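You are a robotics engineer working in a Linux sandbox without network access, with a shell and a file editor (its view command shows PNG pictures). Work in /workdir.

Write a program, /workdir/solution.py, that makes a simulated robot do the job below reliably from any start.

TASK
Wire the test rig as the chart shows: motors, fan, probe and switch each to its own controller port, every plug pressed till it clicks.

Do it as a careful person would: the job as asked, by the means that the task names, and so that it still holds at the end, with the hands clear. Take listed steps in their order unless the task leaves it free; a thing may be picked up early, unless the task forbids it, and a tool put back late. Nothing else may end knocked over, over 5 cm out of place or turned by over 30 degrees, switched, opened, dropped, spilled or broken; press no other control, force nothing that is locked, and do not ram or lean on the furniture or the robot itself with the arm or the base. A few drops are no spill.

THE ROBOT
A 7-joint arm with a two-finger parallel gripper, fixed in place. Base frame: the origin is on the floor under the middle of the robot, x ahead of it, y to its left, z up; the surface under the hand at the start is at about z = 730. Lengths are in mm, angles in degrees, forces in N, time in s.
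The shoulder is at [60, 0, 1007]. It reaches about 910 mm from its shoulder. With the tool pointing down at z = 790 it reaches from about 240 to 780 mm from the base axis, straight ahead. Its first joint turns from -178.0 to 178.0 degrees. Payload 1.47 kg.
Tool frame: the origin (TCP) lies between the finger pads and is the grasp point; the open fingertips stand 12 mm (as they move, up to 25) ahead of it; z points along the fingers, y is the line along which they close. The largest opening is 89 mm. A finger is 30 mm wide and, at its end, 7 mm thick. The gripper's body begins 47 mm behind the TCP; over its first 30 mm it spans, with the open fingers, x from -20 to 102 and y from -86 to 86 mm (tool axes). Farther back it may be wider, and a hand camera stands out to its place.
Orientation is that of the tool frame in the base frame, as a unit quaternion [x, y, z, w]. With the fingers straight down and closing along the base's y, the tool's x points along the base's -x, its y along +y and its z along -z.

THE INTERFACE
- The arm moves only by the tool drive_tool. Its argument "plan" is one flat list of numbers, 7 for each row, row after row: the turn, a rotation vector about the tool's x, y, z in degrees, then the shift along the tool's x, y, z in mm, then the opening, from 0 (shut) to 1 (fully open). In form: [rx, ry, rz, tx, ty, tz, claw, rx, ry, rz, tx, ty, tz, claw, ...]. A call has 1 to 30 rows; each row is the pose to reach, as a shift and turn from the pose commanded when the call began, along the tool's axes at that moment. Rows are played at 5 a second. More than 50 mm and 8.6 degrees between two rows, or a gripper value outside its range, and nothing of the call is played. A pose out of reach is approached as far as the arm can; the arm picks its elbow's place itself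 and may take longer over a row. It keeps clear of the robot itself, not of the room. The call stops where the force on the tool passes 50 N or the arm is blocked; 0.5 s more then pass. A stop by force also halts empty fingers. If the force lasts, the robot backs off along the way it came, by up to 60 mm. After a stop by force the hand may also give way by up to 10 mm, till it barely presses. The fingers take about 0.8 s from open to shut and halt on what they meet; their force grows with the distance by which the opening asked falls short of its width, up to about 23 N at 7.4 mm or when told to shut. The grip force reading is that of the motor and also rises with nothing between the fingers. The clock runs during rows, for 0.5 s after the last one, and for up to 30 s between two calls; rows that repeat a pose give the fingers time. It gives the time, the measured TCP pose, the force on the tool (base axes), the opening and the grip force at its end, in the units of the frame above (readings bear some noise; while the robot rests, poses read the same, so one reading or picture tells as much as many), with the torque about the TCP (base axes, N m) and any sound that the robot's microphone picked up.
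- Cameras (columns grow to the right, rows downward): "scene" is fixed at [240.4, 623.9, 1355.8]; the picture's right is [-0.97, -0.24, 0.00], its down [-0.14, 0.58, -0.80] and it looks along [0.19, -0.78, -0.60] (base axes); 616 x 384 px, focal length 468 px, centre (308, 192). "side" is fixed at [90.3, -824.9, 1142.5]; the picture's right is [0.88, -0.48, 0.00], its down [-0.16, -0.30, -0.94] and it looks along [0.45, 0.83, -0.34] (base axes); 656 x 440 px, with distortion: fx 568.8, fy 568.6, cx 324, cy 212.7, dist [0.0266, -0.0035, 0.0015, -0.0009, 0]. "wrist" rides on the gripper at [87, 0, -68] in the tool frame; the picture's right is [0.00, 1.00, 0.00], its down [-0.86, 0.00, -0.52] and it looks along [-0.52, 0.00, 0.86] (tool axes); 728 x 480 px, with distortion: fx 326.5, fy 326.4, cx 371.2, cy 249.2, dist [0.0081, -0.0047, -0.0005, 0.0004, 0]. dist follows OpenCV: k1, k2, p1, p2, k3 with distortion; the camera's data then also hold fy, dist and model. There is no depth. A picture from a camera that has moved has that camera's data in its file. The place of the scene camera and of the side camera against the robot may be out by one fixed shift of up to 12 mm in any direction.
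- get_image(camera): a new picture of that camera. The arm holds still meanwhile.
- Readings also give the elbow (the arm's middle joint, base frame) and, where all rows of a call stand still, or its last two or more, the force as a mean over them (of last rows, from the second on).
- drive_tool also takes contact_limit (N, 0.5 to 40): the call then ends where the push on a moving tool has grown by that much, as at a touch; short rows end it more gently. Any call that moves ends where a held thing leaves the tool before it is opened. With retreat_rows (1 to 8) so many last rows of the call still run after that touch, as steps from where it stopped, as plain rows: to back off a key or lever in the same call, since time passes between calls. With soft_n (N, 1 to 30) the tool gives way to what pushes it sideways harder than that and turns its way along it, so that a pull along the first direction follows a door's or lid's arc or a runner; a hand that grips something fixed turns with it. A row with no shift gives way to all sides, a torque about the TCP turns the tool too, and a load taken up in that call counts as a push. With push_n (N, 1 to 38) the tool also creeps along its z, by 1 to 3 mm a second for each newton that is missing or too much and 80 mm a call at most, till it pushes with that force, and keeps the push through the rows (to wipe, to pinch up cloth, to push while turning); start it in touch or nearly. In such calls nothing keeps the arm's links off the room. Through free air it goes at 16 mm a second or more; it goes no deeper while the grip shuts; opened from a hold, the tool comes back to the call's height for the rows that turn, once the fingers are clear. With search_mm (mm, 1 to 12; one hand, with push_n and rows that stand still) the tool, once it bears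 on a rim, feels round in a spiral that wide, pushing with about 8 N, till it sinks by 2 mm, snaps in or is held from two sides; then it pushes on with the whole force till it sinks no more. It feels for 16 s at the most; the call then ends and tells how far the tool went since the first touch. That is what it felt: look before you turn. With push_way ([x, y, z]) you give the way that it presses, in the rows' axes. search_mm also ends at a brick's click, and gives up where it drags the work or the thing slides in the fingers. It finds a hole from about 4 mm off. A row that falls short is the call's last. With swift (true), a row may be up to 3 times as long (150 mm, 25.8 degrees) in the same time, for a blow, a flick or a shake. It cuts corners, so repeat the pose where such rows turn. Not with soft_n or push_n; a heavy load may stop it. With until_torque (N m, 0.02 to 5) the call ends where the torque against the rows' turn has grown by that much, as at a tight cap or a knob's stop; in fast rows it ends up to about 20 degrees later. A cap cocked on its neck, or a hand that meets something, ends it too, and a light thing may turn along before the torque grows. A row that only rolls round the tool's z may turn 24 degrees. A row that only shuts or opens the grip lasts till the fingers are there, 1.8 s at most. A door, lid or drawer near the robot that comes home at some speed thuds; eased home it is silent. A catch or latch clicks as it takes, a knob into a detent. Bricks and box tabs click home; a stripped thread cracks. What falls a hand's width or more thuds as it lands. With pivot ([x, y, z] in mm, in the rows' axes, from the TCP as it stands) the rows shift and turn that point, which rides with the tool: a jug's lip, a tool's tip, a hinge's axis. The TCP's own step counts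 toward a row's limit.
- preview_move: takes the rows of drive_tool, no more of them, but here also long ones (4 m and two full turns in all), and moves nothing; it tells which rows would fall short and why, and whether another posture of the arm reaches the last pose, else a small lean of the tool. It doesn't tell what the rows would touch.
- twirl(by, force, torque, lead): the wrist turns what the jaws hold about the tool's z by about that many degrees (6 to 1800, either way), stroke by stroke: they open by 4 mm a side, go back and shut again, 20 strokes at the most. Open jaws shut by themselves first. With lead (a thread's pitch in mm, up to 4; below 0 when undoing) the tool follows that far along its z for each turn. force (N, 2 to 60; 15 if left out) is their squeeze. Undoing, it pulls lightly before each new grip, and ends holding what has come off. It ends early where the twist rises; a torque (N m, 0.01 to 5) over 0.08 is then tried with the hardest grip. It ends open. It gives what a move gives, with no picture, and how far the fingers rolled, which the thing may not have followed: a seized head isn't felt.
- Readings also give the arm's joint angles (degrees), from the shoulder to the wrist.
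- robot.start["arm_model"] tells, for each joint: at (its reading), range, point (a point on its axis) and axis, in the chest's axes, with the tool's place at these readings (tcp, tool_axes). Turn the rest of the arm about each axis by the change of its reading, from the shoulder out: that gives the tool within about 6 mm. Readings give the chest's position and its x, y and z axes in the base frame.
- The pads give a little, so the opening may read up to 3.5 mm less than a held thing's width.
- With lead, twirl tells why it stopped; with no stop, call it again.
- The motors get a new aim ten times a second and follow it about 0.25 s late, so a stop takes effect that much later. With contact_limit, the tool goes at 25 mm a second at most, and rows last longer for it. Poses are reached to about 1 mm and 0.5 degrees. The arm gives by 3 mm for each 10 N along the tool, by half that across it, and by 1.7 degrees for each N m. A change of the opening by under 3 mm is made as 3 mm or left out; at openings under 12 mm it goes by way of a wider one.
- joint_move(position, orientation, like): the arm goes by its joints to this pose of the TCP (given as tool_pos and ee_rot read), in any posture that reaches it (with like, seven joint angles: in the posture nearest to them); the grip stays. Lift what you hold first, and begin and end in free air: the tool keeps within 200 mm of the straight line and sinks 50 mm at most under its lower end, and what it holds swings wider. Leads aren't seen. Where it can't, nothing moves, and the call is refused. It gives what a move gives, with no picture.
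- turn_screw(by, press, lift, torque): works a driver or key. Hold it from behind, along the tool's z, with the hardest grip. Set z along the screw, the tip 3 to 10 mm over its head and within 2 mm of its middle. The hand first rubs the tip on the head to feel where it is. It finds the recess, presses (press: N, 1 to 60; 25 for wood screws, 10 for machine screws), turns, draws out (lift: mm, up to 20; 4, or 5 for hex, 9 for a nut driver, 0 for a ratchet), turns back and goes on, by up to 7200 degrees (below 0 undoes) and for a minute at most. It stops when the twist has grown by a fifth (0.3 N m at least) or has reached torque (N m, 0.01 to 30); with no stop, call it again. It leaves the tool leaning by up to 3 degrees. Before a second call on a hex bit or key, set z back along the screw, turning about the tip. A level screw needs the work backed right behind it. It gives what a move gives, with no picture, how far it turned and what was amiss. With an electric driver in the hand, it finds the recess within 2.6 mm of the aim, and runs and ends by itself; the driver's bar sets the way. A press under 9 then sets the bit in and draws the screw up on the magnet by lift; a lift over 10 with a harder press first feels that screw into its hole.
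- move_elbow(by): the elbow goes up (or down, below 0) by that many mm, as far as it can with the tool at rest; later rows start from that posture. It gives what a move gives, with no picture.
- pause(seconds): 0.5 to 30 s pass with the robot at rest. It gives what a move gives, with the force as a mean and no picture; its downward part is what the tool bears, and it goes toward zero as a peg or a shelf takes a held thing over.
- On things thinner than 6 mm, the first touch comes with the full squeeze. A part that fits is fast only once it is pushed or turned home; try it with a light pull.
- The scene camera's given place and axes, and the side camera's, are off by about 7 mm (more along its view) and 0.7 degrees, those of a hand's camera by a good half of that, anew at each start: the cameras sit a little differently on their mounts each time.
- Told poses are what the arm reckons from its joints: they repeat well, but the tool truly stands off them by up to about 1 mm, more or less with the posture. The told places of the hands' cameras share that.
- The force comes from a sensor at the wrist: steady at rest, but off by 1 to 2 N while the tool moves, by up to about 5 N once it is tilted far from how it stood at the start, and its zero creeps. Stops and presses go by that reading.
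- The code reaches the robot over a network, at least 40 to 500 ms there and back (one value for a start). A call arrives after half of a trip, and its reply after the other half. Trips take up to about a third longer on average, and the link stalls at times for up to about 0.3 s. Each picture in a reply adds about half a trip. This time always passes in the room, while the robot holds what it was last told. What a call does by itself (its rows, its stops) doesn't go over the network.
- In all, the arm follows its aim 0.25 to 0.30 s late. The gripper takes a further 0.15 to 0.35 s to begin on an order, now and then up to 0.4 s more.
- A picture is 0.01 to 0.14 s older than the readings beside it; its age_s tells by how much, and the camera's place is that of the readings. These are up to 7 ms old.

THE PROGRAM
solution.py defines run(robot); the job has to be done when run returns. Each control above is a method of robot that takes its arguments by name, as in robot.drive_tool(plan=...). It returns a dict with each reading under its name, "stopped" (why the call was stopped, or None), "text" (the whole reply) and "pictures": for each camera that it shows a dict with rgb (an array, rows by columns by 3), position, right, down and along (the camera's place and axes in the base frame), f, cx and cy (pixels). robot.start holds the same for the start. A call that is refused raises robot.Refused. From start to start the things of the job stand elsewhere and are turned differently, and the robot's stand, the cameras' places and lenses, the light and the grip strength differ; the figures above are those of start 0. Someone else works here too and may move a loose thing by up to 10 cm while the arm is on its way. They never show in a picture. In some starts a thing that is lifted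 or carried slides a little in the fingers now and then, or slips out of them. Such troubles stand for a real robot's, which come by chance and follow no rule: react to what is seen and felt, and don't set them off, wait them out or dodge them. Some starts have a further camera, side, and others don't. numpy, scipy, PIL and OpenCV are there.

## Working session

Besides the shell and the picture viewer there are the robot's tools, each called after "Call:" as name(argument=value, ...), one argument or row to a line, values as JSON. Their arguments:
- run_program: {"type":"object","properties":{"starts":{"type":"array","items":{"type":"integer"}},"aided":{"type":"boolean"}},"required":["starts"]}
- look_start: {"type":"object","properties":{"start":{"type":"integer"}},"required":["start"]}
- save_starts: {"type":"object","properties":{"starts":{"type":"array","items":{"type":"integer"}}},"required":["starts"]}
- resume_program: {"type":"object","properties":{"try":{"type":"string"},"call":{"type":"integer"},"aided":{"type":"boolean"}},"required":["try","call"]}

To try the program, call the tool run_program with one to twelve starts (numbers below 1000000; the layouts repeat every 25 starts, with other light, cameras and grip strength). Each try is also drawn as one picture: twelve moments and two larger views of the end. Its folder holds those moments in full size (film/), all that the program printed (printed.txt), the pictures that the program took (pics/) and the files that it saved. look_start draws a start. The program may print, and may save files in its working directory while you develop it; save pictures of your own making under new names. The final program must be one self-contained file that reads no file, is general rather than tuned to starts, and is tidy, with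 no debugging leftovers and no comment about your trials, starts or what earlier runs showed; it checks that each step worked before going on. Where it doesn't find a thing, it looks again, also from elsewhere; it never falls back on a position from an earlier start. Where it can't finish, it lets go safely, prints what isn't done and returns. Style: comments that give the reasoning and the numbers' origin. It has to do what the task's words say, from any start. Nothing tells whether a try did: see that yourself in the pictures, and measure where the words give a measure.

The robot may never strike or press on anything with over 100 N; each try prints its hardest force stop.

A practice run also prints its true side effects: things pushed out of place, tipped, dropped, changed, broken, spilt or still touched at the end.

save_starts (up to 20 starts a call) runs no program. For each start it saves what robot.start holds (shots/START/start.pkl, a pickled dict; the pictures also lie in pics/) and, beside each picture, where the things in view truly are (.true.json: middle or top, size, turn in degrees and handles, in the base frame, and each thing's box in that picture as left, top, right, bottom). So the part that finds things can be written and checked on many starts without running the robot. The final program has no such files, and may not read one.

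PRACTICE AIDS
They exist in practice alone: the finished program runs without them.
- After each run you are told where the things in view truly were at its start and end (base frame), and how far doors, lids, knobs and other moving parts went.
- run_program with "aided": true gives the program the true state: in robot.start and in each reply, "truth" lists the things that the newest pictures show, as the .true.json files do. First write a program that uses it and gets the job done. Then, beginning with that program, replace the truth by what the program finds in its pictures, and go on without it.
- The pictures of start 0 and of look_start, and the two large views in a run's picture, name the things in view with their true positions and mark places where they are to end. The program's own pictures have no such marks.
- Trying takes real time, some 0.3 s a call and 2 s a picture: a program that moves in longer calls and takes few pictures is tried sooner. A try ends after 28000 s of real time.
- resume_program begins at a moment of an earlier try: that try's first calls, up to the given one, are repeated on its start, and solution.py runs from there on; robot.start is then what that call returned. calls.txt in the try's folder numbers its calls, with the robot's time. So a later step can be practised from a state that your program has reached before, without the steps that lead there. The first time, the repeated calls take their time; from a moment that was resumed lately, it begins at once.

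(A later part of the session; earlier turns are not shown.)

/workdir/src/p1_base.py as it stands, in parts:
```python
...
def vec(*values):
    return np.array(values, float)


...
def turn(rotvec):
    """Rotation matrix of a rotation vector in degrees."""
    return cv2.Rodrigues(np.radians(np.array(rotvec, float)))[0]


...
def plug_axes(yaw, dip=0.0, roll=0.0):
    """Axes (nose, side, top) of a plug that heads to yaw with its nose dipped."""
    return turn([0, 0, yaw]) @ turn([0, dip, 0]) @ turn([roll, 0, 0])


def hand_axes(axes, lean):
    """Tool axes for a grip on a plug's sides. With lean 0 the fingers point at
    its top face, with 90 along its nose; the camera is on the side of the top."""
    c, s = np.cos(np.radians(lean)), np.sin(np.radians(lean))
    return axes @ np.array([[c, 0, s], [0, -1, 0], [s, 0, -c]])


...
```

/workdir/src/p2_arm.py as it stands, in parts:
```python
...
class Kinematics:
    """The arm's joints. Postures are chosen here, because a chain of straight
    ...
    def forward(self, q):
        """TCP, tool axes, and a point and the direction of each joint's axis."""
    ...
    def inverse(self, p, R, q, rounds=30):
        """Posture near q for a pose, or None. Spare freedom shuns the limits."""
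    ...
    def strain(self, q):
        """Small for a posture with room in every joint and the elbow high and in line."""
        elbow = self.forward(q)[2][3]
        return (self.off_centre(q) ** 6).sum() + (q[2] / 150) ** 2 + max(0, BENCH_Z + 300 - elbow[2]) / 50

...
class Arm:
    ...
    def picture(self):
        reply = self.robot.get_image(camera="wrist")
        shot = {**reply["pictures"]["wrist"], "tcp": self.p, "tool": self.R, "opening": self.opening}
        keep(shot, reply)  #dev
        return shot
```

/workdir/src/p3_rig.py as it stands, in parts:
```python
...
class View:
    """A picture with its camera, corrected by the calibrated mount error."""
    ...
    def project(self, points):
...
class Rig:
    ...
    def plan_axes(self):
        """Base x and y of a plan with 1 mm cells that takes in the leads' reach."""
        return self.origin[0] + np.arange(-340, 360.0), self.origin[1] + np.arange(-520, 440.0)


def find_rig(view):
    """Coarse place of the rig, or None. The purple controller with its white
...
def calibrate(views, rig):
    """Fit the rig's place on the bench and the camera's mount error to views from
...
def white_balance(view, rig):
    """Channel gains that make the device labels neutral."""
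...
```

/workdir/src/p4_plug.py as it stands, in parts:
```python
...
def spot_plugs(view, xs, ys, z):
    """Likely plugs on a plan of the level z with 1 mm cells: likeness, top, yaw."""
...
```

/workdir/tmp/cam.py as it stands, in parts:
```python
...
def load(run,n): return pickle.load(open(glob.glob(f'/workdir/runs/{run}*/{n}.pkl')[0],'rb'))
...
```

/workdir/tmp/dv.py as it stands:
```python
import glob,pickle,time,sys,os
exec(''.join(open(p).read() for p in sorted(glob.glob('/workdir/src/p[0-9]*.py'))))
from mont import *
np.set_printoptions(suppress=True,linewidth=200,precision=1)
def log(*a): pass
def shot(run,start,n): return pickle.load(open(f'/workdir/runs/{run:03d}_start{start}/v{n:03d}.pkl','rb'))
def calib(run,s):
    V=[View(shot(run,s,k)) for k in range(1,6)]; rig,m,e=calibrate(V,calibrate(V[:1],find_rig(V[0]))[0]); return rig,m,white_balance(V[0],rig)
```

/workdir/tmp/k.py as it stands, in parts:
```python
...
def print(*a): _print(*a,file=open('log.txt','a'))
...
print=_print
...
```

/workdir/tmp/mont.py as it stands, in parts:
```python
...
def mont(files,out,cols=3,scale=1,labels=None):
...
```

```bash
cd /workdir && awk '/^   t/{t=$1} /^(PICK|LAY|SEATED|TROUBLE|rig|  grip)/{print t, $0} /^  plug <blue/{print t,$0} /^  refind/{print t,$0} /^PIC/{p=$2}' runs/016_start4/log.txt | cut -c1-170 | head -50; grep -n "^   t" runs/016_start4/log.txt | sed -n 1,16p | cut -c1-120; cat tmp/mont.py
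```

```text
t29 rig [548.3  35.1 730. ] 0.03512736367713026 [ 1.6 -0.5  1.  -0.2 -0.3 -0. ] 0.12983855247110576
t46   plug <blue [ 419.2 -224.9  736.4] yaw -96 up [-0.03, 0.03, 1.0] s 1.00> [-129.2 -259.9    6.4] 2
t46   plug <blue [462.5 194.2 734.4] yaw 84 up [-0.03, -0.02, 1.0] s 1.00> [-85.6 159.1   4.4] 3
t46 LAY <blue [462.5 194.2 734.4] yaw 84 up [-0.03, -0.02, 1.0] s 1.00> -> <blue [341.9 252.9 735. ] yaw 118 up [0.0, 0.0, 1.0] s 0.00> [-210.  225.    5.] 0
t67   refind <blue [462.8 194.2 735.1] yaw 84 up [-0.02, -0.0, 1.0] s 1.00> 1 [ 0.  -0.3  0.8]
t70   refind <blue [462.9 193.7 734.2] yaw 84 up [-0.03, -0.02, 1.0] s 0.92> 2 [-0.5 -0.3 -0.2]
t104   plug <blue [ 425.2 -157.   734.5] yaw -87 up [-0.02, -0.0, 1.0] s 1.00> [-123.2 -192.     4.5] 2
t104   plug <blue [342.3 253.4 735. ] yaw 116 up [-0.03, -0.0, 1.0] s 1.00> [-205.8  218.4    5. ] 2
t104 PICK <blue [342.3 253.4 735. ] yaw 116 up [-0.03, -0.0, 1.0] s 1.00> (0, -80, 40)
t123   refind <blue [342.2 253.2 735. ] yaw 116 up [-0.01, 0.0, 1.0] s 1.00> 1 [-0.2  0.1  0.2]
t126   refind <blue [342.  253.5 733.4] yaw 116 up [-0.01, 0.01, 1.0] s 0.99> 2 [ 0.3  0.2 -1.4]
t134   grip early -0.6 behind 11.4 <blue [342.6 253.2 735.1] yaw 116 up [-0.0, 0.0, 1.0] s 1.00>
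t158 SEATED (0, -80, 40) (0, 0) [0.6 0.5 0.3]
t187   plug <blue [ 435.4 -187.4  737.3] yaw -105 up [-0.04, -0.18, 0.98] s 0.88> [-113.  -222.4    7.3] 2
t187 PICK <blue [ 435.4 -187.4  737.3] yaw -105 up [-0.04, -0.18, 0.98] s 0.88> (122, -28, 34)
t200   refind <blue [ 435.  -188.   734.9] yaw -105 up [-0.01, -0.29, 0.96] s 0.95> 1 [ 0.8  0.1 -2.1]
t202   refind <blue [ 434.8 -187.4  735.2] yaw -100 up [-0.02, 0.01, 1.0] s 0.72> 1 [ 0.2  0.4 -2. ]
t210   grip early -0.8 behind 2.3 <blue [ 436.3 -181.6  734.9] yaw -100 up [0.0, -0.0, 1.0] s 0.72>
t220   grip early -0.7 behind 6.7 <blue [ 437.6 -179.4  735. ] yaw -100 up [0.0, 0.0, 1.0] s 0.72>
t231   grip early -1.0 behind 7.4 <blue [ 438.  -177.8  734.8] yaw -100 up [0.0, 0.0, 1.0] s 0.76>
t234 TROUBLE got no good grip on the blue plug
t255   plug <blue [ 437.2 -177.9  738.3] yaw -102 up [-0.05, -0.07, 1.0] s 1.00> [-111.2 -212.9    8.3] 2
t255 LAY <blue [ 437.2 -177.9  738.3] yaw -102 up [-0.05, -0.07, 1.0] s 1.00> -> <blue [ 422.5 -258.1  735. ] yaw -121 up [0.0, 0.0, 1.0] s 0.00> [-130. -300.    5.] 0
t267   refind <blue [ 437.1 -179.5  735.2] yaw -103 up [-0.02, -0.01, 1.0] s 1.00> 1 [ 1.8  0.3 -2.7]
t270   refind <blue [ 436.7 -179.7  736. ] yaw -102 up [-0.02, -0.1, 0.99] s 0.95> 2 [ 2.   0.1 -2. ]
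t305   plug <blue [ 424.7 -255.3  737. ] yaw -113 up [-0.03, -0.26, 0.97] s 0.90> [-123.7 -290.4    7. ] 3
t305 LAY <blue [ 424.7 -255.3  737. ] yaw -113 up [-0.03, -0.26, 0.97] s 0.90> -> <blue [ 463.8 -259.   735. ] yaw -132 up [0.0, 0.0, 1.0] s 0.00> [ -90. -300.    5.] 0
t316 TROUBLE the blue plug is no longer where it was
t335   plug <blue [ 424.8 -254.7  738.4] yaw -113 up [-0.02, -0.27, 0.96] s 0.87> [-123.6 -289.8    8.4] 2
t335 LAY <blue [ 424.8 -254.7  738.4] yaw -113 up [-0.02, -0.27, 0.96] s 0.87> -> <blue [ 463.8 -259.   735. ] yaw -132 up [0.0, 0.0, 1.0] s 0.00> [ -90. -300.    5.] 0
t347 TROUBLE the blue plug is no longer where it was
t365   plug <blue [ 424.9 -255.5  737. ] yaw -113 up [-0.03, -0.23, 0.97] s 0.87> [-123.5 -290.5    7. ] 2
t365 PICK <blue [ 424.9 -255.5  737. ] yaw -113 up [-0.03, -0.23, 0.97] s 0.87> (122, -28, 34)
t382   refind <blue [ 424.8 -255.9  735. ] yaw -113 up [-0.01, -0.3, 0.95] s 0.92> 1 [ 0.4  0.4 -1.7]
t385   refind <blue [ 424.8 -256.1  734.8] yaw -113 up [0.0, -0.32, 0.95] s 0.97> 1 [ 0.6  0.6 -1.8]
t385 TROUBLE the blue plug does not lie flat
t406   plug <blue [ 424.8 -255.1  737.2] yaw -113 up [-0.03, -0.2, 0.98] s 0.88> [-123.6 -290.2    7.2] 2
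t406 LAY <blue [ 424.8 -255.1  737.2] yaw -113 up [-0.03, -0.2, 0.98] s 0.88> -> <blue [ 463.8 -259.   735. ] yaw -132 up [0.0, 0.0, 1.0] s 0.00> [ -90. -300.    5.] 0
t419   refind <blue [ 426.2 -255.9  735.2] yaw -121 up [-0.01, -0.02, 1.0] s 0.72> 1 [ 0.2  0.8 -1.7]
t422   refind <blue [ 424.1 -256.2  738.1] yaw -112 up [-0.02, -0.37, 0.93] s 0.86> 2 [ 1.3 -0.3  0.9]
t428 TROUBLE the fingers missed the blue plug
t451   plug <blue [ 428.1 -255.6  737.3] yaw -112 up [-0.03, -0.27, 0.96] s 0.95> [-120.3 -290.6    7.3] 2
t451 LAY <blue [ 428.1 -255.6  737.3] yaw -112 up [-0.03, -0.27, 0.96] s 0.95> -> <blue [ 463.8 -259.   735. ] yaw -132 up [0.0, 0.0, 1.0] s 0.00> [ -90. -300.    5.] 0
t464 TROUBLE the blue plug is no longer where it was
t483   plug <blue [ 427.4 -256.3  735.5] yaw -110 up [-0.04, -0.23, 0.97] s 0.90> [-121.  -291.3    5.5] 2
t483 LAY <blue [ 427.4 -256.3  735.5] yaw -110 up [-0.04, -0.23, 0.97] s 0.90> -> <blue [ 463.8 -259.   735. ] yaw -132 up [0.0, 0.0, 1.0] s 0.00> [ -90. -300.    5.] 0
t499 TROUBLE the blue plug is no longer where it was
1:   t0 [ 495.7 -192.2 1004.3] F [0. 0. 0.] op 88.8 q [-24   0   0 111   0  69 156]  
2:   t3 [ 495.5 -192.5 1004.1] F [0.  0.  0.2] op 0.0 q [-24   0   0 111   0  69 156]  
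4:   t7 [ 499.9    0.3 1037.7] F [0.  0.4 0.3] op 0.0 q [  6 -22  -6 133  -3  50   2]  
7:   t12 [510.7 227.2 969.7] F [0.1 0.  0.3] op 0.0 q [ 32  -7  -2 133 -27  32  50]  
10:   t16 [ 511.2 -152.6  969.7] F [-0.1  0.3  0.2] op 0.0 q [-36 -14  15 140  27  30 -42]  
13:   t20 [585.5  52.6 941.8] F [0.2 0.1 0.2] op 0.0 q [ 11  12  -4 106  -5  62  90]  
16:   t26 [586.1  22.3 941.2] F [-0.1  0.  -0.1] op 0.0 q [ -4  11   5 108   5  60 -82]  
19:   t29 [557.5  49.2 938.9] F [-0.3  0.   0.1] op 0.0 q [  -4    1   11  123   -6   47 -149]  
23:   t35 [ 468.6   15.3 1042.1] F [-0.2  0.1  0.1] op 0.0 q [-21 -30  20 137  13  53  -8]  
26:   t38 [ 522.7 -194.8 1010.7] F [-0.3  0.2  0.3] op 0.0 q [-34 -13   8 134  29  33 -47]  
29:   t41 [ 523.2  235.5 1011. ] F [-0.1  0.2  0. ] op 0.0 q [ 34  -9  -3 129 -29  35  52]  
32:   t44 [380.9 175.1 968. ] F [-0.2 -0.1 -0.1] op 0.0 q [ 35 -28  -3 146 -10  52  38]  
35:   t46 [ 380.9 -144.8  967.9] F [-0.1  0.1  0.1] op 0.0 q [ 18 -42 -40 148 -26  57  -4]  
50:   t62 [ 381.1 -144.4  968. ] F [-0.2  0.2  0.2] op 30.0 q [ 18 -42 -40 148 -26  57  -4]  
52:   t65 [462.3 193.4 988.1] F [-0.2  0.1  0.1] op 30.0 q [ 21  -5   4 119   0  66 -58]  
53:   t67 [462.7 193.6 868.5] F [-0.3  0.1  0.2] op 30.0 q [ 21   3   5 130   0  46 -58]  
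import sys,numpy as np
from PIL import Image, ImageDraw
def mont(files,out,cols=3,scale=1,labels=None):
    ims=[Image.open(f).convert('RGB') if isinstance(f,str) else Image.fromarray(f) for f in files]
    w=max(i.width for i in ims);h=max(i.height for i in ims)
    rows=(len(ims)+cols-1)//cols
    M=Image.new('RGB',(w*cols,h*rows))
    for k,i in enumerate(ims):
        if labels: ImageDraw.Draw(i).text((3,3),str(labels[k]),fill=(255,255,0))
        M.paste(i,(k%cols*w,k//cols*h))
    if scale!=1: M=M.resize((int(M.width*scale),int(M.height*scale)),Image.LANCZOS)
    M.save(out)
```

```bash
cd /workdir && grep -nE "^(PIC|PICK|LAY|SEATED|TROUBLE)" runs/016_start4/log.txt | awk '{printf "%s ", ($1~/PIC$/? $2 : $1)}' | sed 's/[0-9]*://g' | cut -c1-700; echo; grep -nE "^(PIC|PICK|LAY|SEATED|TROUBLE)" runs/016_start2/log.txt | awk '{printf "%s ", ($1~/PIC$/? $2 : $1)}' | sed 's/[0-9]*://g' | cut -c1-700; cd tmp; python -c "
from dv import *
mont([shot(16,4,n)['rgb'] for n in (23,24,28,29,30,32)],'a.png',cols=2)"
```

```text
1 2 3 4 5 6 7 8 9 10 11 LAY 12 13 14 15 16 17 18 PICK 19 20 21 22 SEATED 23 24 25 26 27 PICK 28 29 30 31 32 TROUBLE 33 34 35 36 37 LAY 38 39 40 41 42 43 44 LAY 45 TROUBLE 46 47 48 49 50 LAY 51 TROUBLE 52 53 54 55 56 PICK 57 58 TROUBLE 59 60 61 62 63 LAY 64 65 TROUBLE 66 67 68 69 70 LAY 71 TROUBLE 72 73 74 75 76 LAY 77 TROUBLE 

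1 2 3 4 5 6 7 8 9 10 11 PICK 12 13 TROUBLE 14 15 16 17 18 LAY 19 20 21 22 23 24 25 PICK 26 27 28 29 SEATED 30 31 32 33 34 TROUBLE 35 36 37 38 39 TROUBLE 40 41 42 43 44 LAY 45 46 TROUBLE 47 48 49 50 51 LAY 52 53 TROUBLE 54 55 56 57 58 TROUBLE 59 60 61 62 63 TROUBLE 64 65 66 67 68 TROUBLE 69 70 71 72 73 TROUBLE 
```

View /workdir/tmp/a.png

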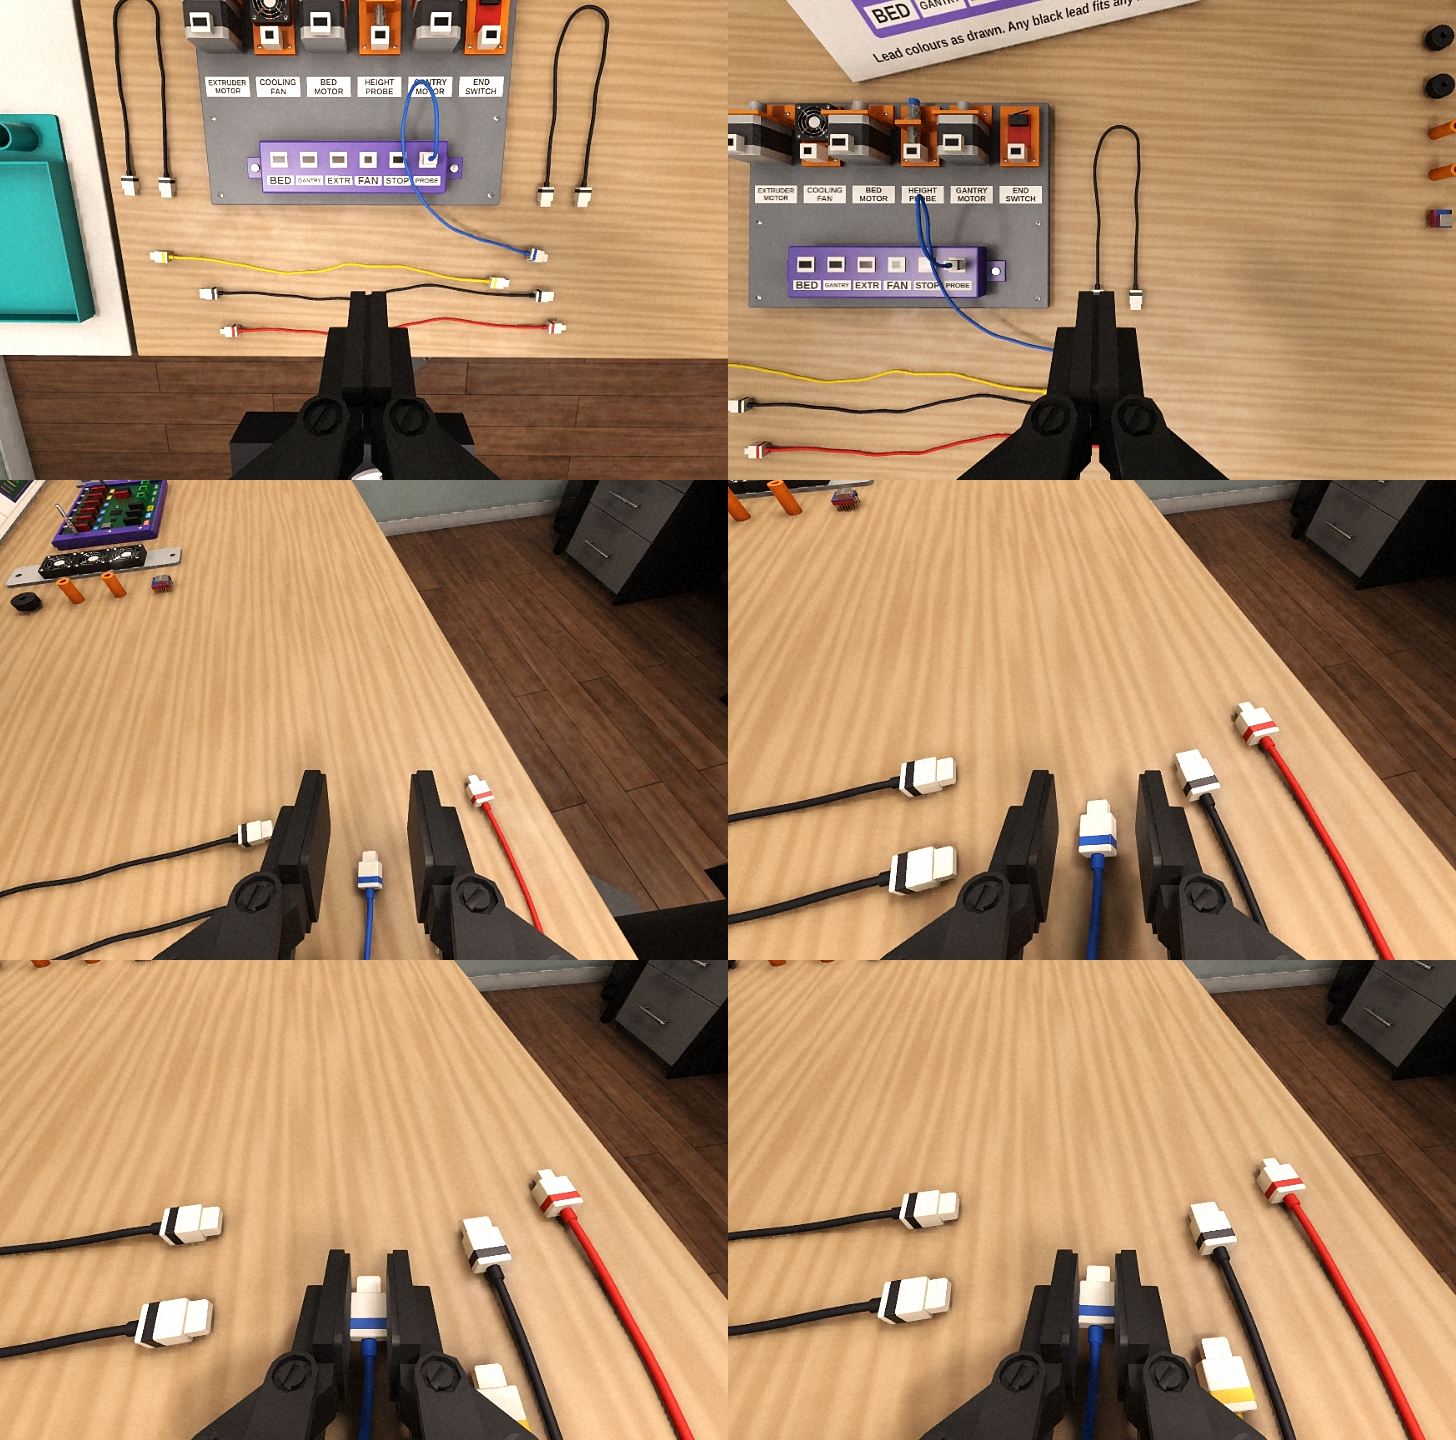

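```bash
cd /workdir/tmp && cat > k1.py <<'E'
from dv import *
st=pickle.load(open('/workdir/shots/0/start.pkl','rb'))
K=Kinematics(st)
print(np.array(st['arm_model']['range']))
q=vec(0,0,0,90,0,0,0); p,R,pts,ax=K.forward(q); print(pts,p)
for s in (0,1,2,3,4,5):
    d=pickle.load(open(f'/workdir/shots/{s}/start.pkl','rb')); print(d['chest position'])
def flipped(axes,a): return hand_axes(axes,a)@turn([0,0,180])
for X in (448,498,548,598):
  for a in (0,10,20,30,40):
    out=[]
    for (sx,sy,sz) in ((0,0,40),(0,150,40),(122,0,34),(122,140,62)):
      for yaw in (180,90):
        R=flipped(plug_axes(yaw,90),a)
        # finger corner nearest to table at the pick
        p=vec(X+sx,sy,730+sz)+R@vec(15,0,-20)
        best=None
        for seed in [vec(0,-20,0,125,0,55,0),vec(0,0,0,150,0,-60,0),vec(0,0,0,150,180,60,0),vec(0,0,0,150,-180,60,0),vec(40,20,-40,140,100,60,0),vec(-40,20,40,140,-100,60,0),vec(60,60,-90,150,100,60,0),vec(-60,60,90,150,-100,60,0),vec(0,20,0,120,90,70,0)]:
            K.low[5]=-95
            q=K.inverse(p,R,seed,50)
            if q is not None and (best is None or K.strain(q)<K.strain(best)): best=q
        out.append('-' if best is None else '%.1f'%K.strain(best)+(str(best.round().astype(int).tolist()) if (sx,sy,yaw)==(0,0,180) else ''))
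    print(X,a,out)
E
python k1.py
```

```text
[[-175.  175.]
 [-116.  118.]
 [-175.  175.]
 [  -3.  181.]
 [-175.  175.]
 [ -95.  178.]
 [-175.  175.]]
[[  60.     0.1 1007. ]
 [  60.     0.1 1007. ]
 [  59.9    0.1 1300. ]
 [ 112.5    0.2 1300. ]
 [ 455.     0.1 1377.5]
 [ 455.     0.1 1377.5]
 [ 552.     0.2 1453.5]] [ 701.8    0.2 1453.5]
[0.0, 0.1, 1007.0]
[0.2, -0.1, 1006.9]
[-0.0, 0.0, 1006.9]
[-0.1, -0.2, 1007.1]
[0.1, -0.1, 1007.0]
[0.2, -0.1, 1007.0]
448 0 ['1.7[109, 80, -36, 162, -116, 62, -118]', '0.5', '1.2', '0.5', '1.5', '0.4', '0.9', '1.0']
448 10 ['3.4[128, 93, -41, 163, -135, 40, -94]', '0.4', '0.9', '0.4', '1.5', '0.4', '0.5', '0.4']
448 20 ['6.5[149, 110, -28, 163, -166, 33, -44]', '0.4', '1.1', '0.4', '0.9', '0.3', '0.5', '0.3']
448 30 ['-', '0.4', '1.2', '0.4', '0.5', '0.3', '0.3', '0.3']
448 40 ['2.1[-104, 44, 83, 163, -160, 37, 116]', '0.4', '1.0', '0.4', '0.4', '0.2', '0.2', '0.2']
498 0 ['1.5[100, 82, -43, 156, -126, 65, -117]', '0.5', '1.0', '0.5', '1.6', '0.4', '1.0', '-']
498 10 ['1.8[105, 82, -52, 159, -144, 56, -108]', '0.4', '0.7', '0.4', '0.9', '0.4', '0.4', '1.3']
498 20 ['1.8[58, 79, -48, 158, 12, -93, 61]', '0.4', '0.8', '0.3', '0.5', '0.3', '0.3', '0.4']
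498 30 ['1.4[3, 40, -3, 161, 0, -81, 2]', '0.3', '0.7', '0.3', '0.3', '0.3', '0.2', '0.3']
498 40 ['1.2[37, 34, -39, 163, -12, -62, 23]', '0.3', '0.6', '0.3', '0.2', '0.2', '0.1', '0.2']
548 0 ['1.5[92, 84, -49, 149, -134, 65, -117]', '0.4', '0.8', '1.1', '1.0', '1.5', '0.5', '-']
548 10 ['1.5[95, 83, -57, 151, -151, 58, -110]', '0.4', '0.5', '0.4', '0.6', '0.4', '0.3', '-']
548 20 ['1.1[0, 51, 0, 149, 0, -90, 0]', '0.3', '0.5', '0.4', '0.3', '0.3', '0.2', '-']
548 30 ['0.7[0, 39, 0, 154, 0, -73, 0]', '0.3', '0.4', '0.3', '0.1', '0.3', '0.1', '0.6']
548 40 ['0.6[0, 28, 0, 155, 0, -53, 0]', '0.2', '0.3', '0.3', '0.1', '0.2', '0.0', '0.2']
598 0 ['1.5[85, 86, -54, 141, -140, 64, -118]', '0.4', '1.0', '-', '0.7', '-', '0.4', '-']
598 10 ['1.1[-25, 65, 24, 136, -9, -94, -25]', '0.4', '0.4', '1.1', '0.4', '-', '0.2', '-']
598 20 ['0.6[0, 50, 0, 141, 0, -81, 0]', '0.3', '0.3', '0.4', '0.2', '1.3', '0.1', '-']
598 30 ['0.4[0, 40, 0, 145, 0, -65, 0]', '0.3', '0.2', '0.3', '0.1', '0.3', '0.0', '-']
598 40 ['0.3[0, 31, 0, 146, 0, -46, 0]', '0.2', '0.1', '0.3', '0.0', '0.2', '0.0', '-']
```

```bash
cd /workdir/tmp && ls ../runs/016_start4 ../runs/016_start4/film | grep -v pkl | head -50; cat > t1.py <<'E'
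from dv import *
def crop(run,s,n,P,r=130):
    V=View(shot(run,s,n)); u,v=V.project(P).astype(int); im=V.picture['rgb']
    im=cv2.copyMakeBorder(im,r,r,r,r,cv2.BORDER_CONSTANT); return cv2.resize(im[v:v+2*r,u:u+2*r],None,fx=1.5,fy=1.5,interpolation=cv2.INTER_CUBIC)
L=[crop(16,4,n,vec(510,-90,760)) for n in (23,25,26,27)]+[crop(16,2,n,vec(570,-10,760)) for n in (30,31,32,34)]
mont(L,'a.png',cols=4)
E
python t1.py; grep -A12 "PIC 29" ../runs/016_start4/log.txt | cut -c1-140
```

```text
../runs/016_start4:
calls.txt
film
film.png
log.txt
pics
printed.txt
solution.py

../runs/016_start4/film:
00_0s.png
01_26s.png
02_62s.png
03_79s.png
04_102s.png
05_136s.png
06_170s.png
07_218s.png
08_280s.png
09_332s.png
10_419s.png
11_501s.png
PIC 29
  refind <blue [ 434.8 -187.4  735.2] yaw -100 up [-0.02, 0.01, 1.0] s 0.72> 1 [ 0.2  0.4 -2. ]
   t204 [ 438.7 -168.9  761.8] F [-0.5  0.2  0.7] op 30.0 q [ 71  69 -62 134  -1  38 115]  
   t207 [ 438.2 -170.7  753.8] F [-0.1  0.3  1.1] op 30.0 q [ 70  70 -61 133   0  37 116]  stopped in row 8: the force on the tool changed b
   t208 [ 438.1 -170.7  753.8] F [-0.3  0.1  1. ] op 30.0 q [ 70  70 -61 133   0  37 116]  
   t210 [ 438.  -170.7  753.9] F [-0.5  0.4  1.2] op 13.9 q [ 70  70 -61 134  -1  36 116]  
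PIC 30
   band -6.1 3.76
  grip early -0.8 behind 2.3 <blue [ 436.3 -181.6  734.9] yaw -100 up [0.0, -0.0, 1.0] s 0.72>
   t213 [ 438.  -170.7  753.9] F [-0.2  0.3  0.8] op 30.0 q [ 70  70 -61 134  -1  36 116]  
   t214 [ 437.5 -171.   762.3] F [-0.3  0.1  0.5] op 30.0 q [ 71  69 -62 134  -1  37 115]  
   t215 [ 439.5 -163.1  761. ] F [-0.4  0.2  0.5] op 30.0 q [ 72  70 -62 133  -1  38 116]  
   t217 [ 440.2 -163.9  753.9] F [-0.4  0.2  1.3] op 30.0 q [ 71  70 -61 133   0  38 116]  stopped in row 7: the force on the tool changed b
```

View /workdir/tmp/a.png

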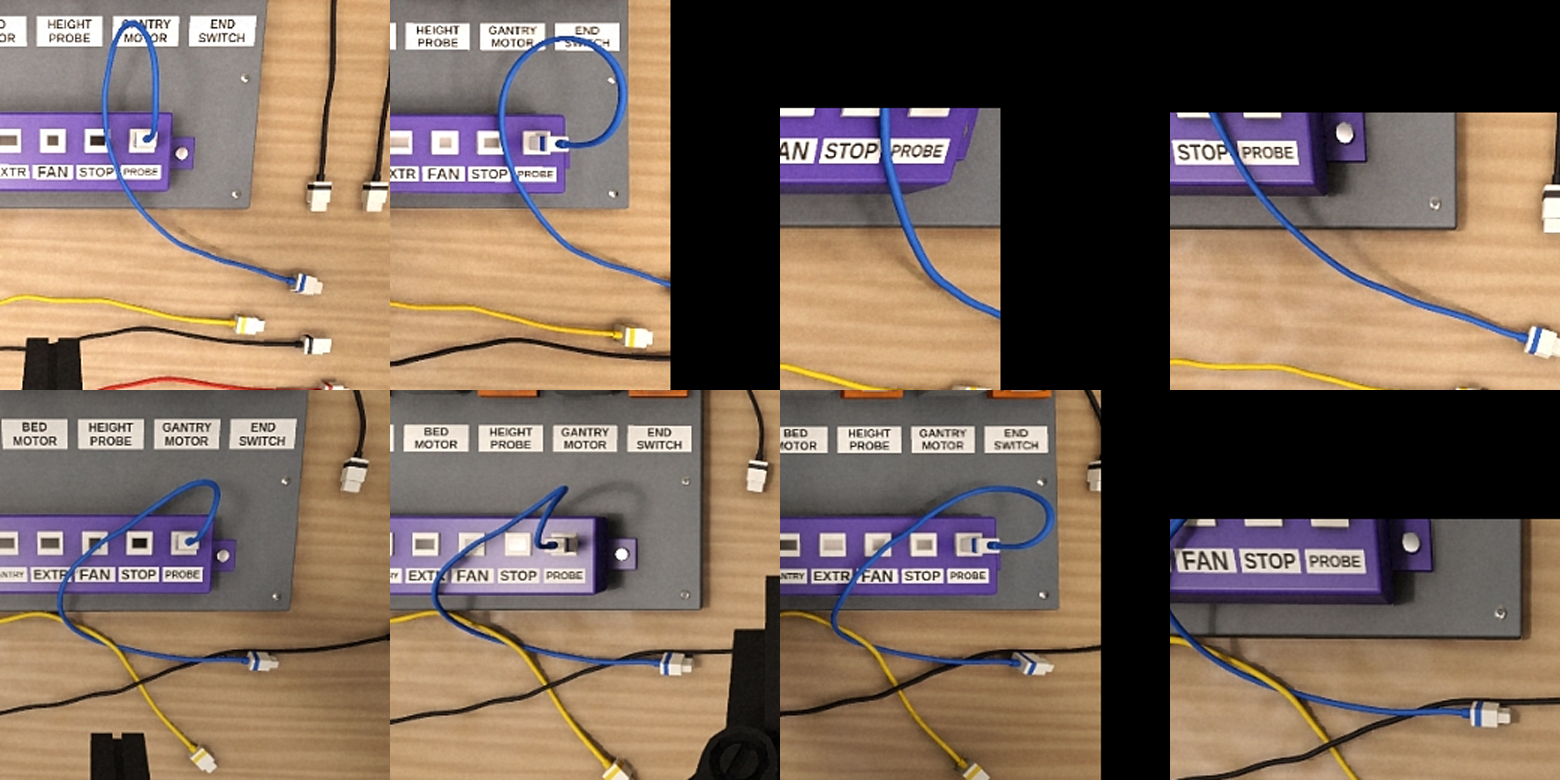

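```bash
cd /workdir/tmp && cat > t1.py <<'E'
from dv import *
def crop(run,s,n,P,w,h,f=2):
    V=View(shot(run,s,n)); u,v=V.project(P).astype(int); im=V.picture['rgb']; r=400
    im=cv2.copyMakeBorder(im,r,r,r,r,cv2.BORDER_CONSTANT); return cv2.resize(im[v+r-h:v+r+h,u+r-w:u+r+w],None,fx=f,fy=f,interpolation=cv2.INTER_CUBIC)
P=vec(548+140,35,770)
a=crop(16,4,22,P-vec(0,60,0),330,80,2.2)
b=crop(16,4,4,P,80,220,2.2);c=crop(16,4,5,P,80,220,2.2);d=crop(16,4,6,P,260,90,2.2)
b=np.rot90(b,1);c=np.rot90(c,-1)
mont([a,np.ascontiguousarray(b),np.ascontiguousarray(c),d],'a.png',cols=1)
E
python t1.py
```

```text
(no output)
```

View /workdir/tmp/a.png

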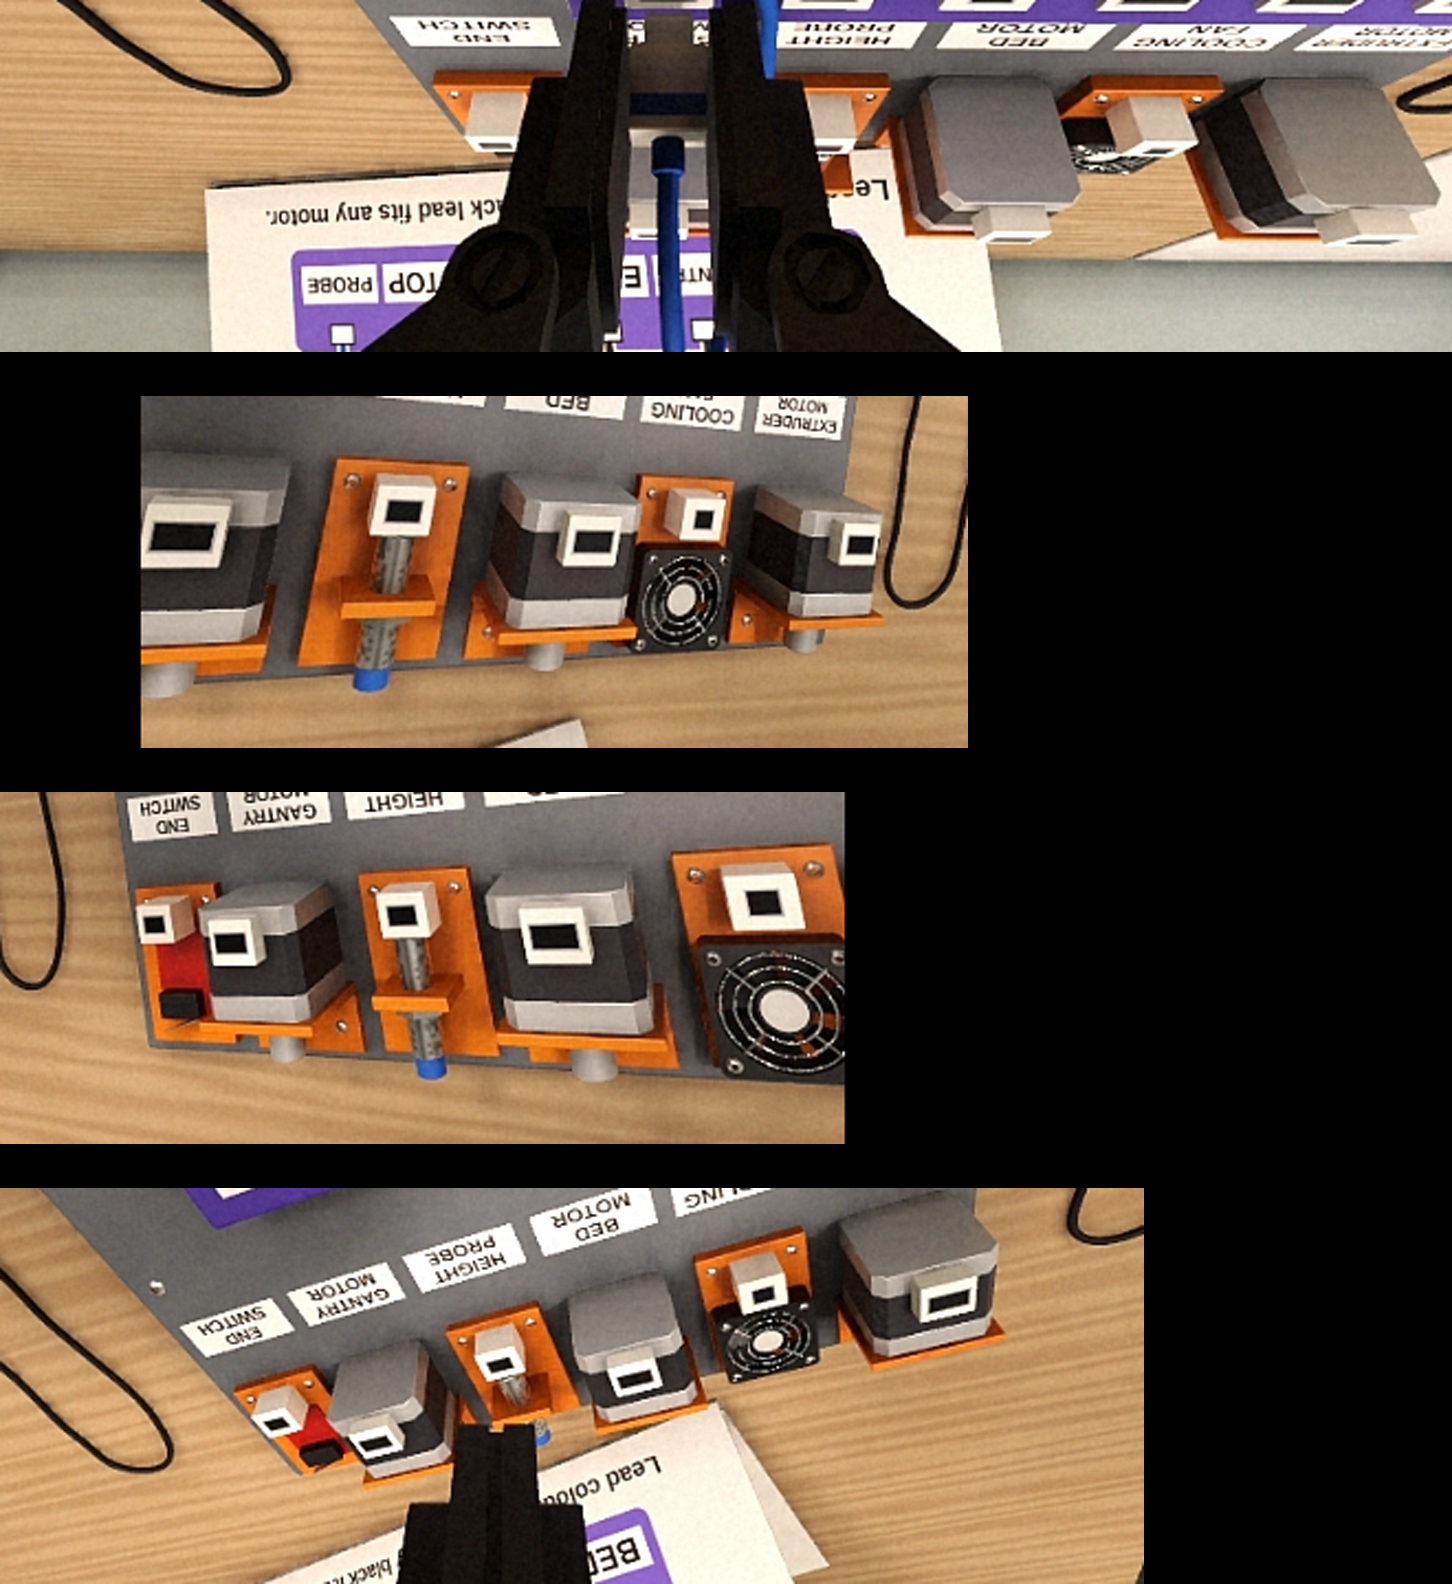

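```bash
cd /workdir/tmp && cat > t2.py <<'E'
from dv import *
def calib6(run,s):
    V=[View(shot(run,s,k)) for k in range(1,7)]; rig,m,e=calibrate(V,calibrate(V[:1],find_rig(V[0]))[0]); return rig,m,white_balance(V[0],rig)
C={s:calib6(16,s) for s in (2,4,8,11)}
pickle.dump(C,open('cal16.pkl','wb'))
rig,m,g=C[2]
V=[View(shot(16,2,n),m,g) for n in range(30,35)]
L=[]
for v in V:
    t=time.time();sp=spot_plugs(v,*rig.plan_axes(),740);print(round(time.time()-t,2),[(round(a,2),b[:2].round().tolist(),c) for a,b,c in sp if np.linalg.norm(b[:2]-[505,-60])<40])
def crop(V,P,r=30,f=5):
    u,v=V.project(P).astype(int); im=V.picture['rgb']
    im=cv2.copyMakeBorder(im,r,r,r,r,cv2.BORDER_CONSTANT); return cv2.resize(im[v:v+2*r,u:u+2*r],(300,300),interpolation=cv2.INTER_CUBIC)
P=vec(505,-55,738)
L=[crop(V[k],P) for k in (0,1,2,4)]+[crop(View(shot(16,2,45),m,g),P,50)]
L+=[crop(View(shot(16,2,46),m,g),P,80)]
rig,m,g=C[8]
L+=[crop(View(shot(16,8,n),m,g),vec(413,188,738),80) for n in (13,14)]
rig,m,g=C[4]
L+=[crop(View(shot(16,4,n),m,g),vec(425,-256,738),60) for n in (45,64)]
mont(L,'a.png',cols=5)
E
python t2.py; grep -E "blue|TROUBLE" ../runs/016_start2/log.txt | cut -c1-150 | sed -n 14,30p;  grep -E "grip|TROUBLE|PICK|LAY" ../runs/016_start11/log.txt | cut -c1-150 | head -20
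```

```text
1.02 []
0.91 []
1.01 []
0.66 []
0.69 [(np.float32(0.53), [504.0, -72.0], np.float64(260.0))]
PICK <blue [395.  330.2 735.2] yaw 127 up [-0.04, 0.02, 1.0] s 1.00> (0, -80, 40)
  refind <blue [394.4 329.4 735. ] yaw 127 up [-0.04, -0.0, 1.0] s 1.00> 1 [-0.2  0.9 -0.3]
  refind <blue [394.4 329.4 735. ] yaw 127 up [-0.04, -0.0, 1.0] s 1.00> 1 [-0.3  0.9 -0.3]
  grip early -1.4 behind 13.0 <blue [393.9 330.4 734.4] yaw 127 up [-0.0, 0.0, 1.0] s 0.81>
TROUBLE the plug was not seen
TROUBLE the plug was not seen
  plug <blue [505.  -63.5 741.9] yaw -90 up [-0.01, 1.0, 0.0] s 0.92> [ -94.2 -148.4   11.9] 1
LAY <blue [505.  -63.5 741.9] yaw -90 up [-0.01, 1.0, 0.0] s 0.92> -> <blue [ 454.  -183.7  735. ] yaw -128 up [0.0, 0.0, 1.0] s 0.00> [-150. -275.   
  refind <blue [504.3 -63.  733.2] yaw -87 up [-0.03, 1.0, -0.01] s 0.74> 1 [-0.5 -8.8  0.2]
TROUBLE the blue plug is no longer where it was
  plug <blue [504.3 -64.1 739.9] yaw -90 up [-0.0, 1.0, 0.0] s 0.97> [ -94.9 -149.     9.9] 1
LAY <blue [504.3 -64.1 739.9] yaw -90 up [-0.0, 1.0, 0.0] s 0.97> -> <blue [ 454.  -183.7  735. ] yaw -128 up [0.0, 0.0, 1.0] s 0.00> [-150. -275.    
  refind <blue [504.2 -64.3 736. ] yaw -86 up [-0.0, 1.0, -0.01] s 0.74> 1 [ 0.2 -3.9 -0.5]
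TROUBLE the blue plug is no longer where it was
TROUBLE the plug was not seen
TROUBLE the plug was not seen
TROUBLE the plug was not seen
LAY <blue [418.7 229.5 734.8] yaw 90 up [-0.04, 0.05, 1.0] s 1.00> -> <blue [330.5 277.4 735. ] yaw 115 up [0.0, 0.0, 1.0] s 0.00> [-170.  250.    5.]
PICK <blue [329.9 277.  735.1] yaw 115 up [-0.03, 0.01, 1.0] s 0.95> (0, -80, 40)
TROUBLE the blue plug does not lie flat
LAY <blue [330.  277.  735.7] yaw 115 up [-0.03, 0.0, 1.0] s 0.95> -> <blue [387.3 301.8 735. ] yaw 91 up [0.0, 0.0, 1.0] s 0.00> [-110.  275.    5.] 
PICK <blue [386.9 301.6 733.6] yaw 90 up [-0.02, -0.0, 1.0] s 0.99> (0, -80, 40)
TROUBLE the blue plug does not lie flat
LAY <blue [387.  301.3 734.6] yaw 90 up [-0.02, -0.0, 1.0] s 0.94> -> <blue [330.1 302.3 735. ] yaw 112 up [0.0, 0.0, 1.0] s 0.00> [-170.  275.    5.]
PICK <blue [329.4 302.4 733.8] yaw 110 up [-0.02, -0.0, 1.0] s 0.91> (0, -80, 40)
  grip early -0.7 behind 5.3 <blue [333.6 295.9 735. ] yaw 111 up [0.0, -0.0, 1.0] s 0.22>
TROUBLE the fingers did not shut on the blue plug's sides
LAY <blue [329.  302.9 734.8] yaw 113 up [-0.02, 0.03, 1.0] s 0.94> -> <blue [368.1 -32.3 735. ] yaw -95 up [0.0, 0.0, 1.0] s 0.00> [-130.  -75.    5.
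PICK <blue [361.8 -29.  735.2] yaw -75 up [-0.03, -0.03, 1.0] s 0.97> (0, -80, 40)
TROUBLE something lies under the fingers beside the blue plug
```

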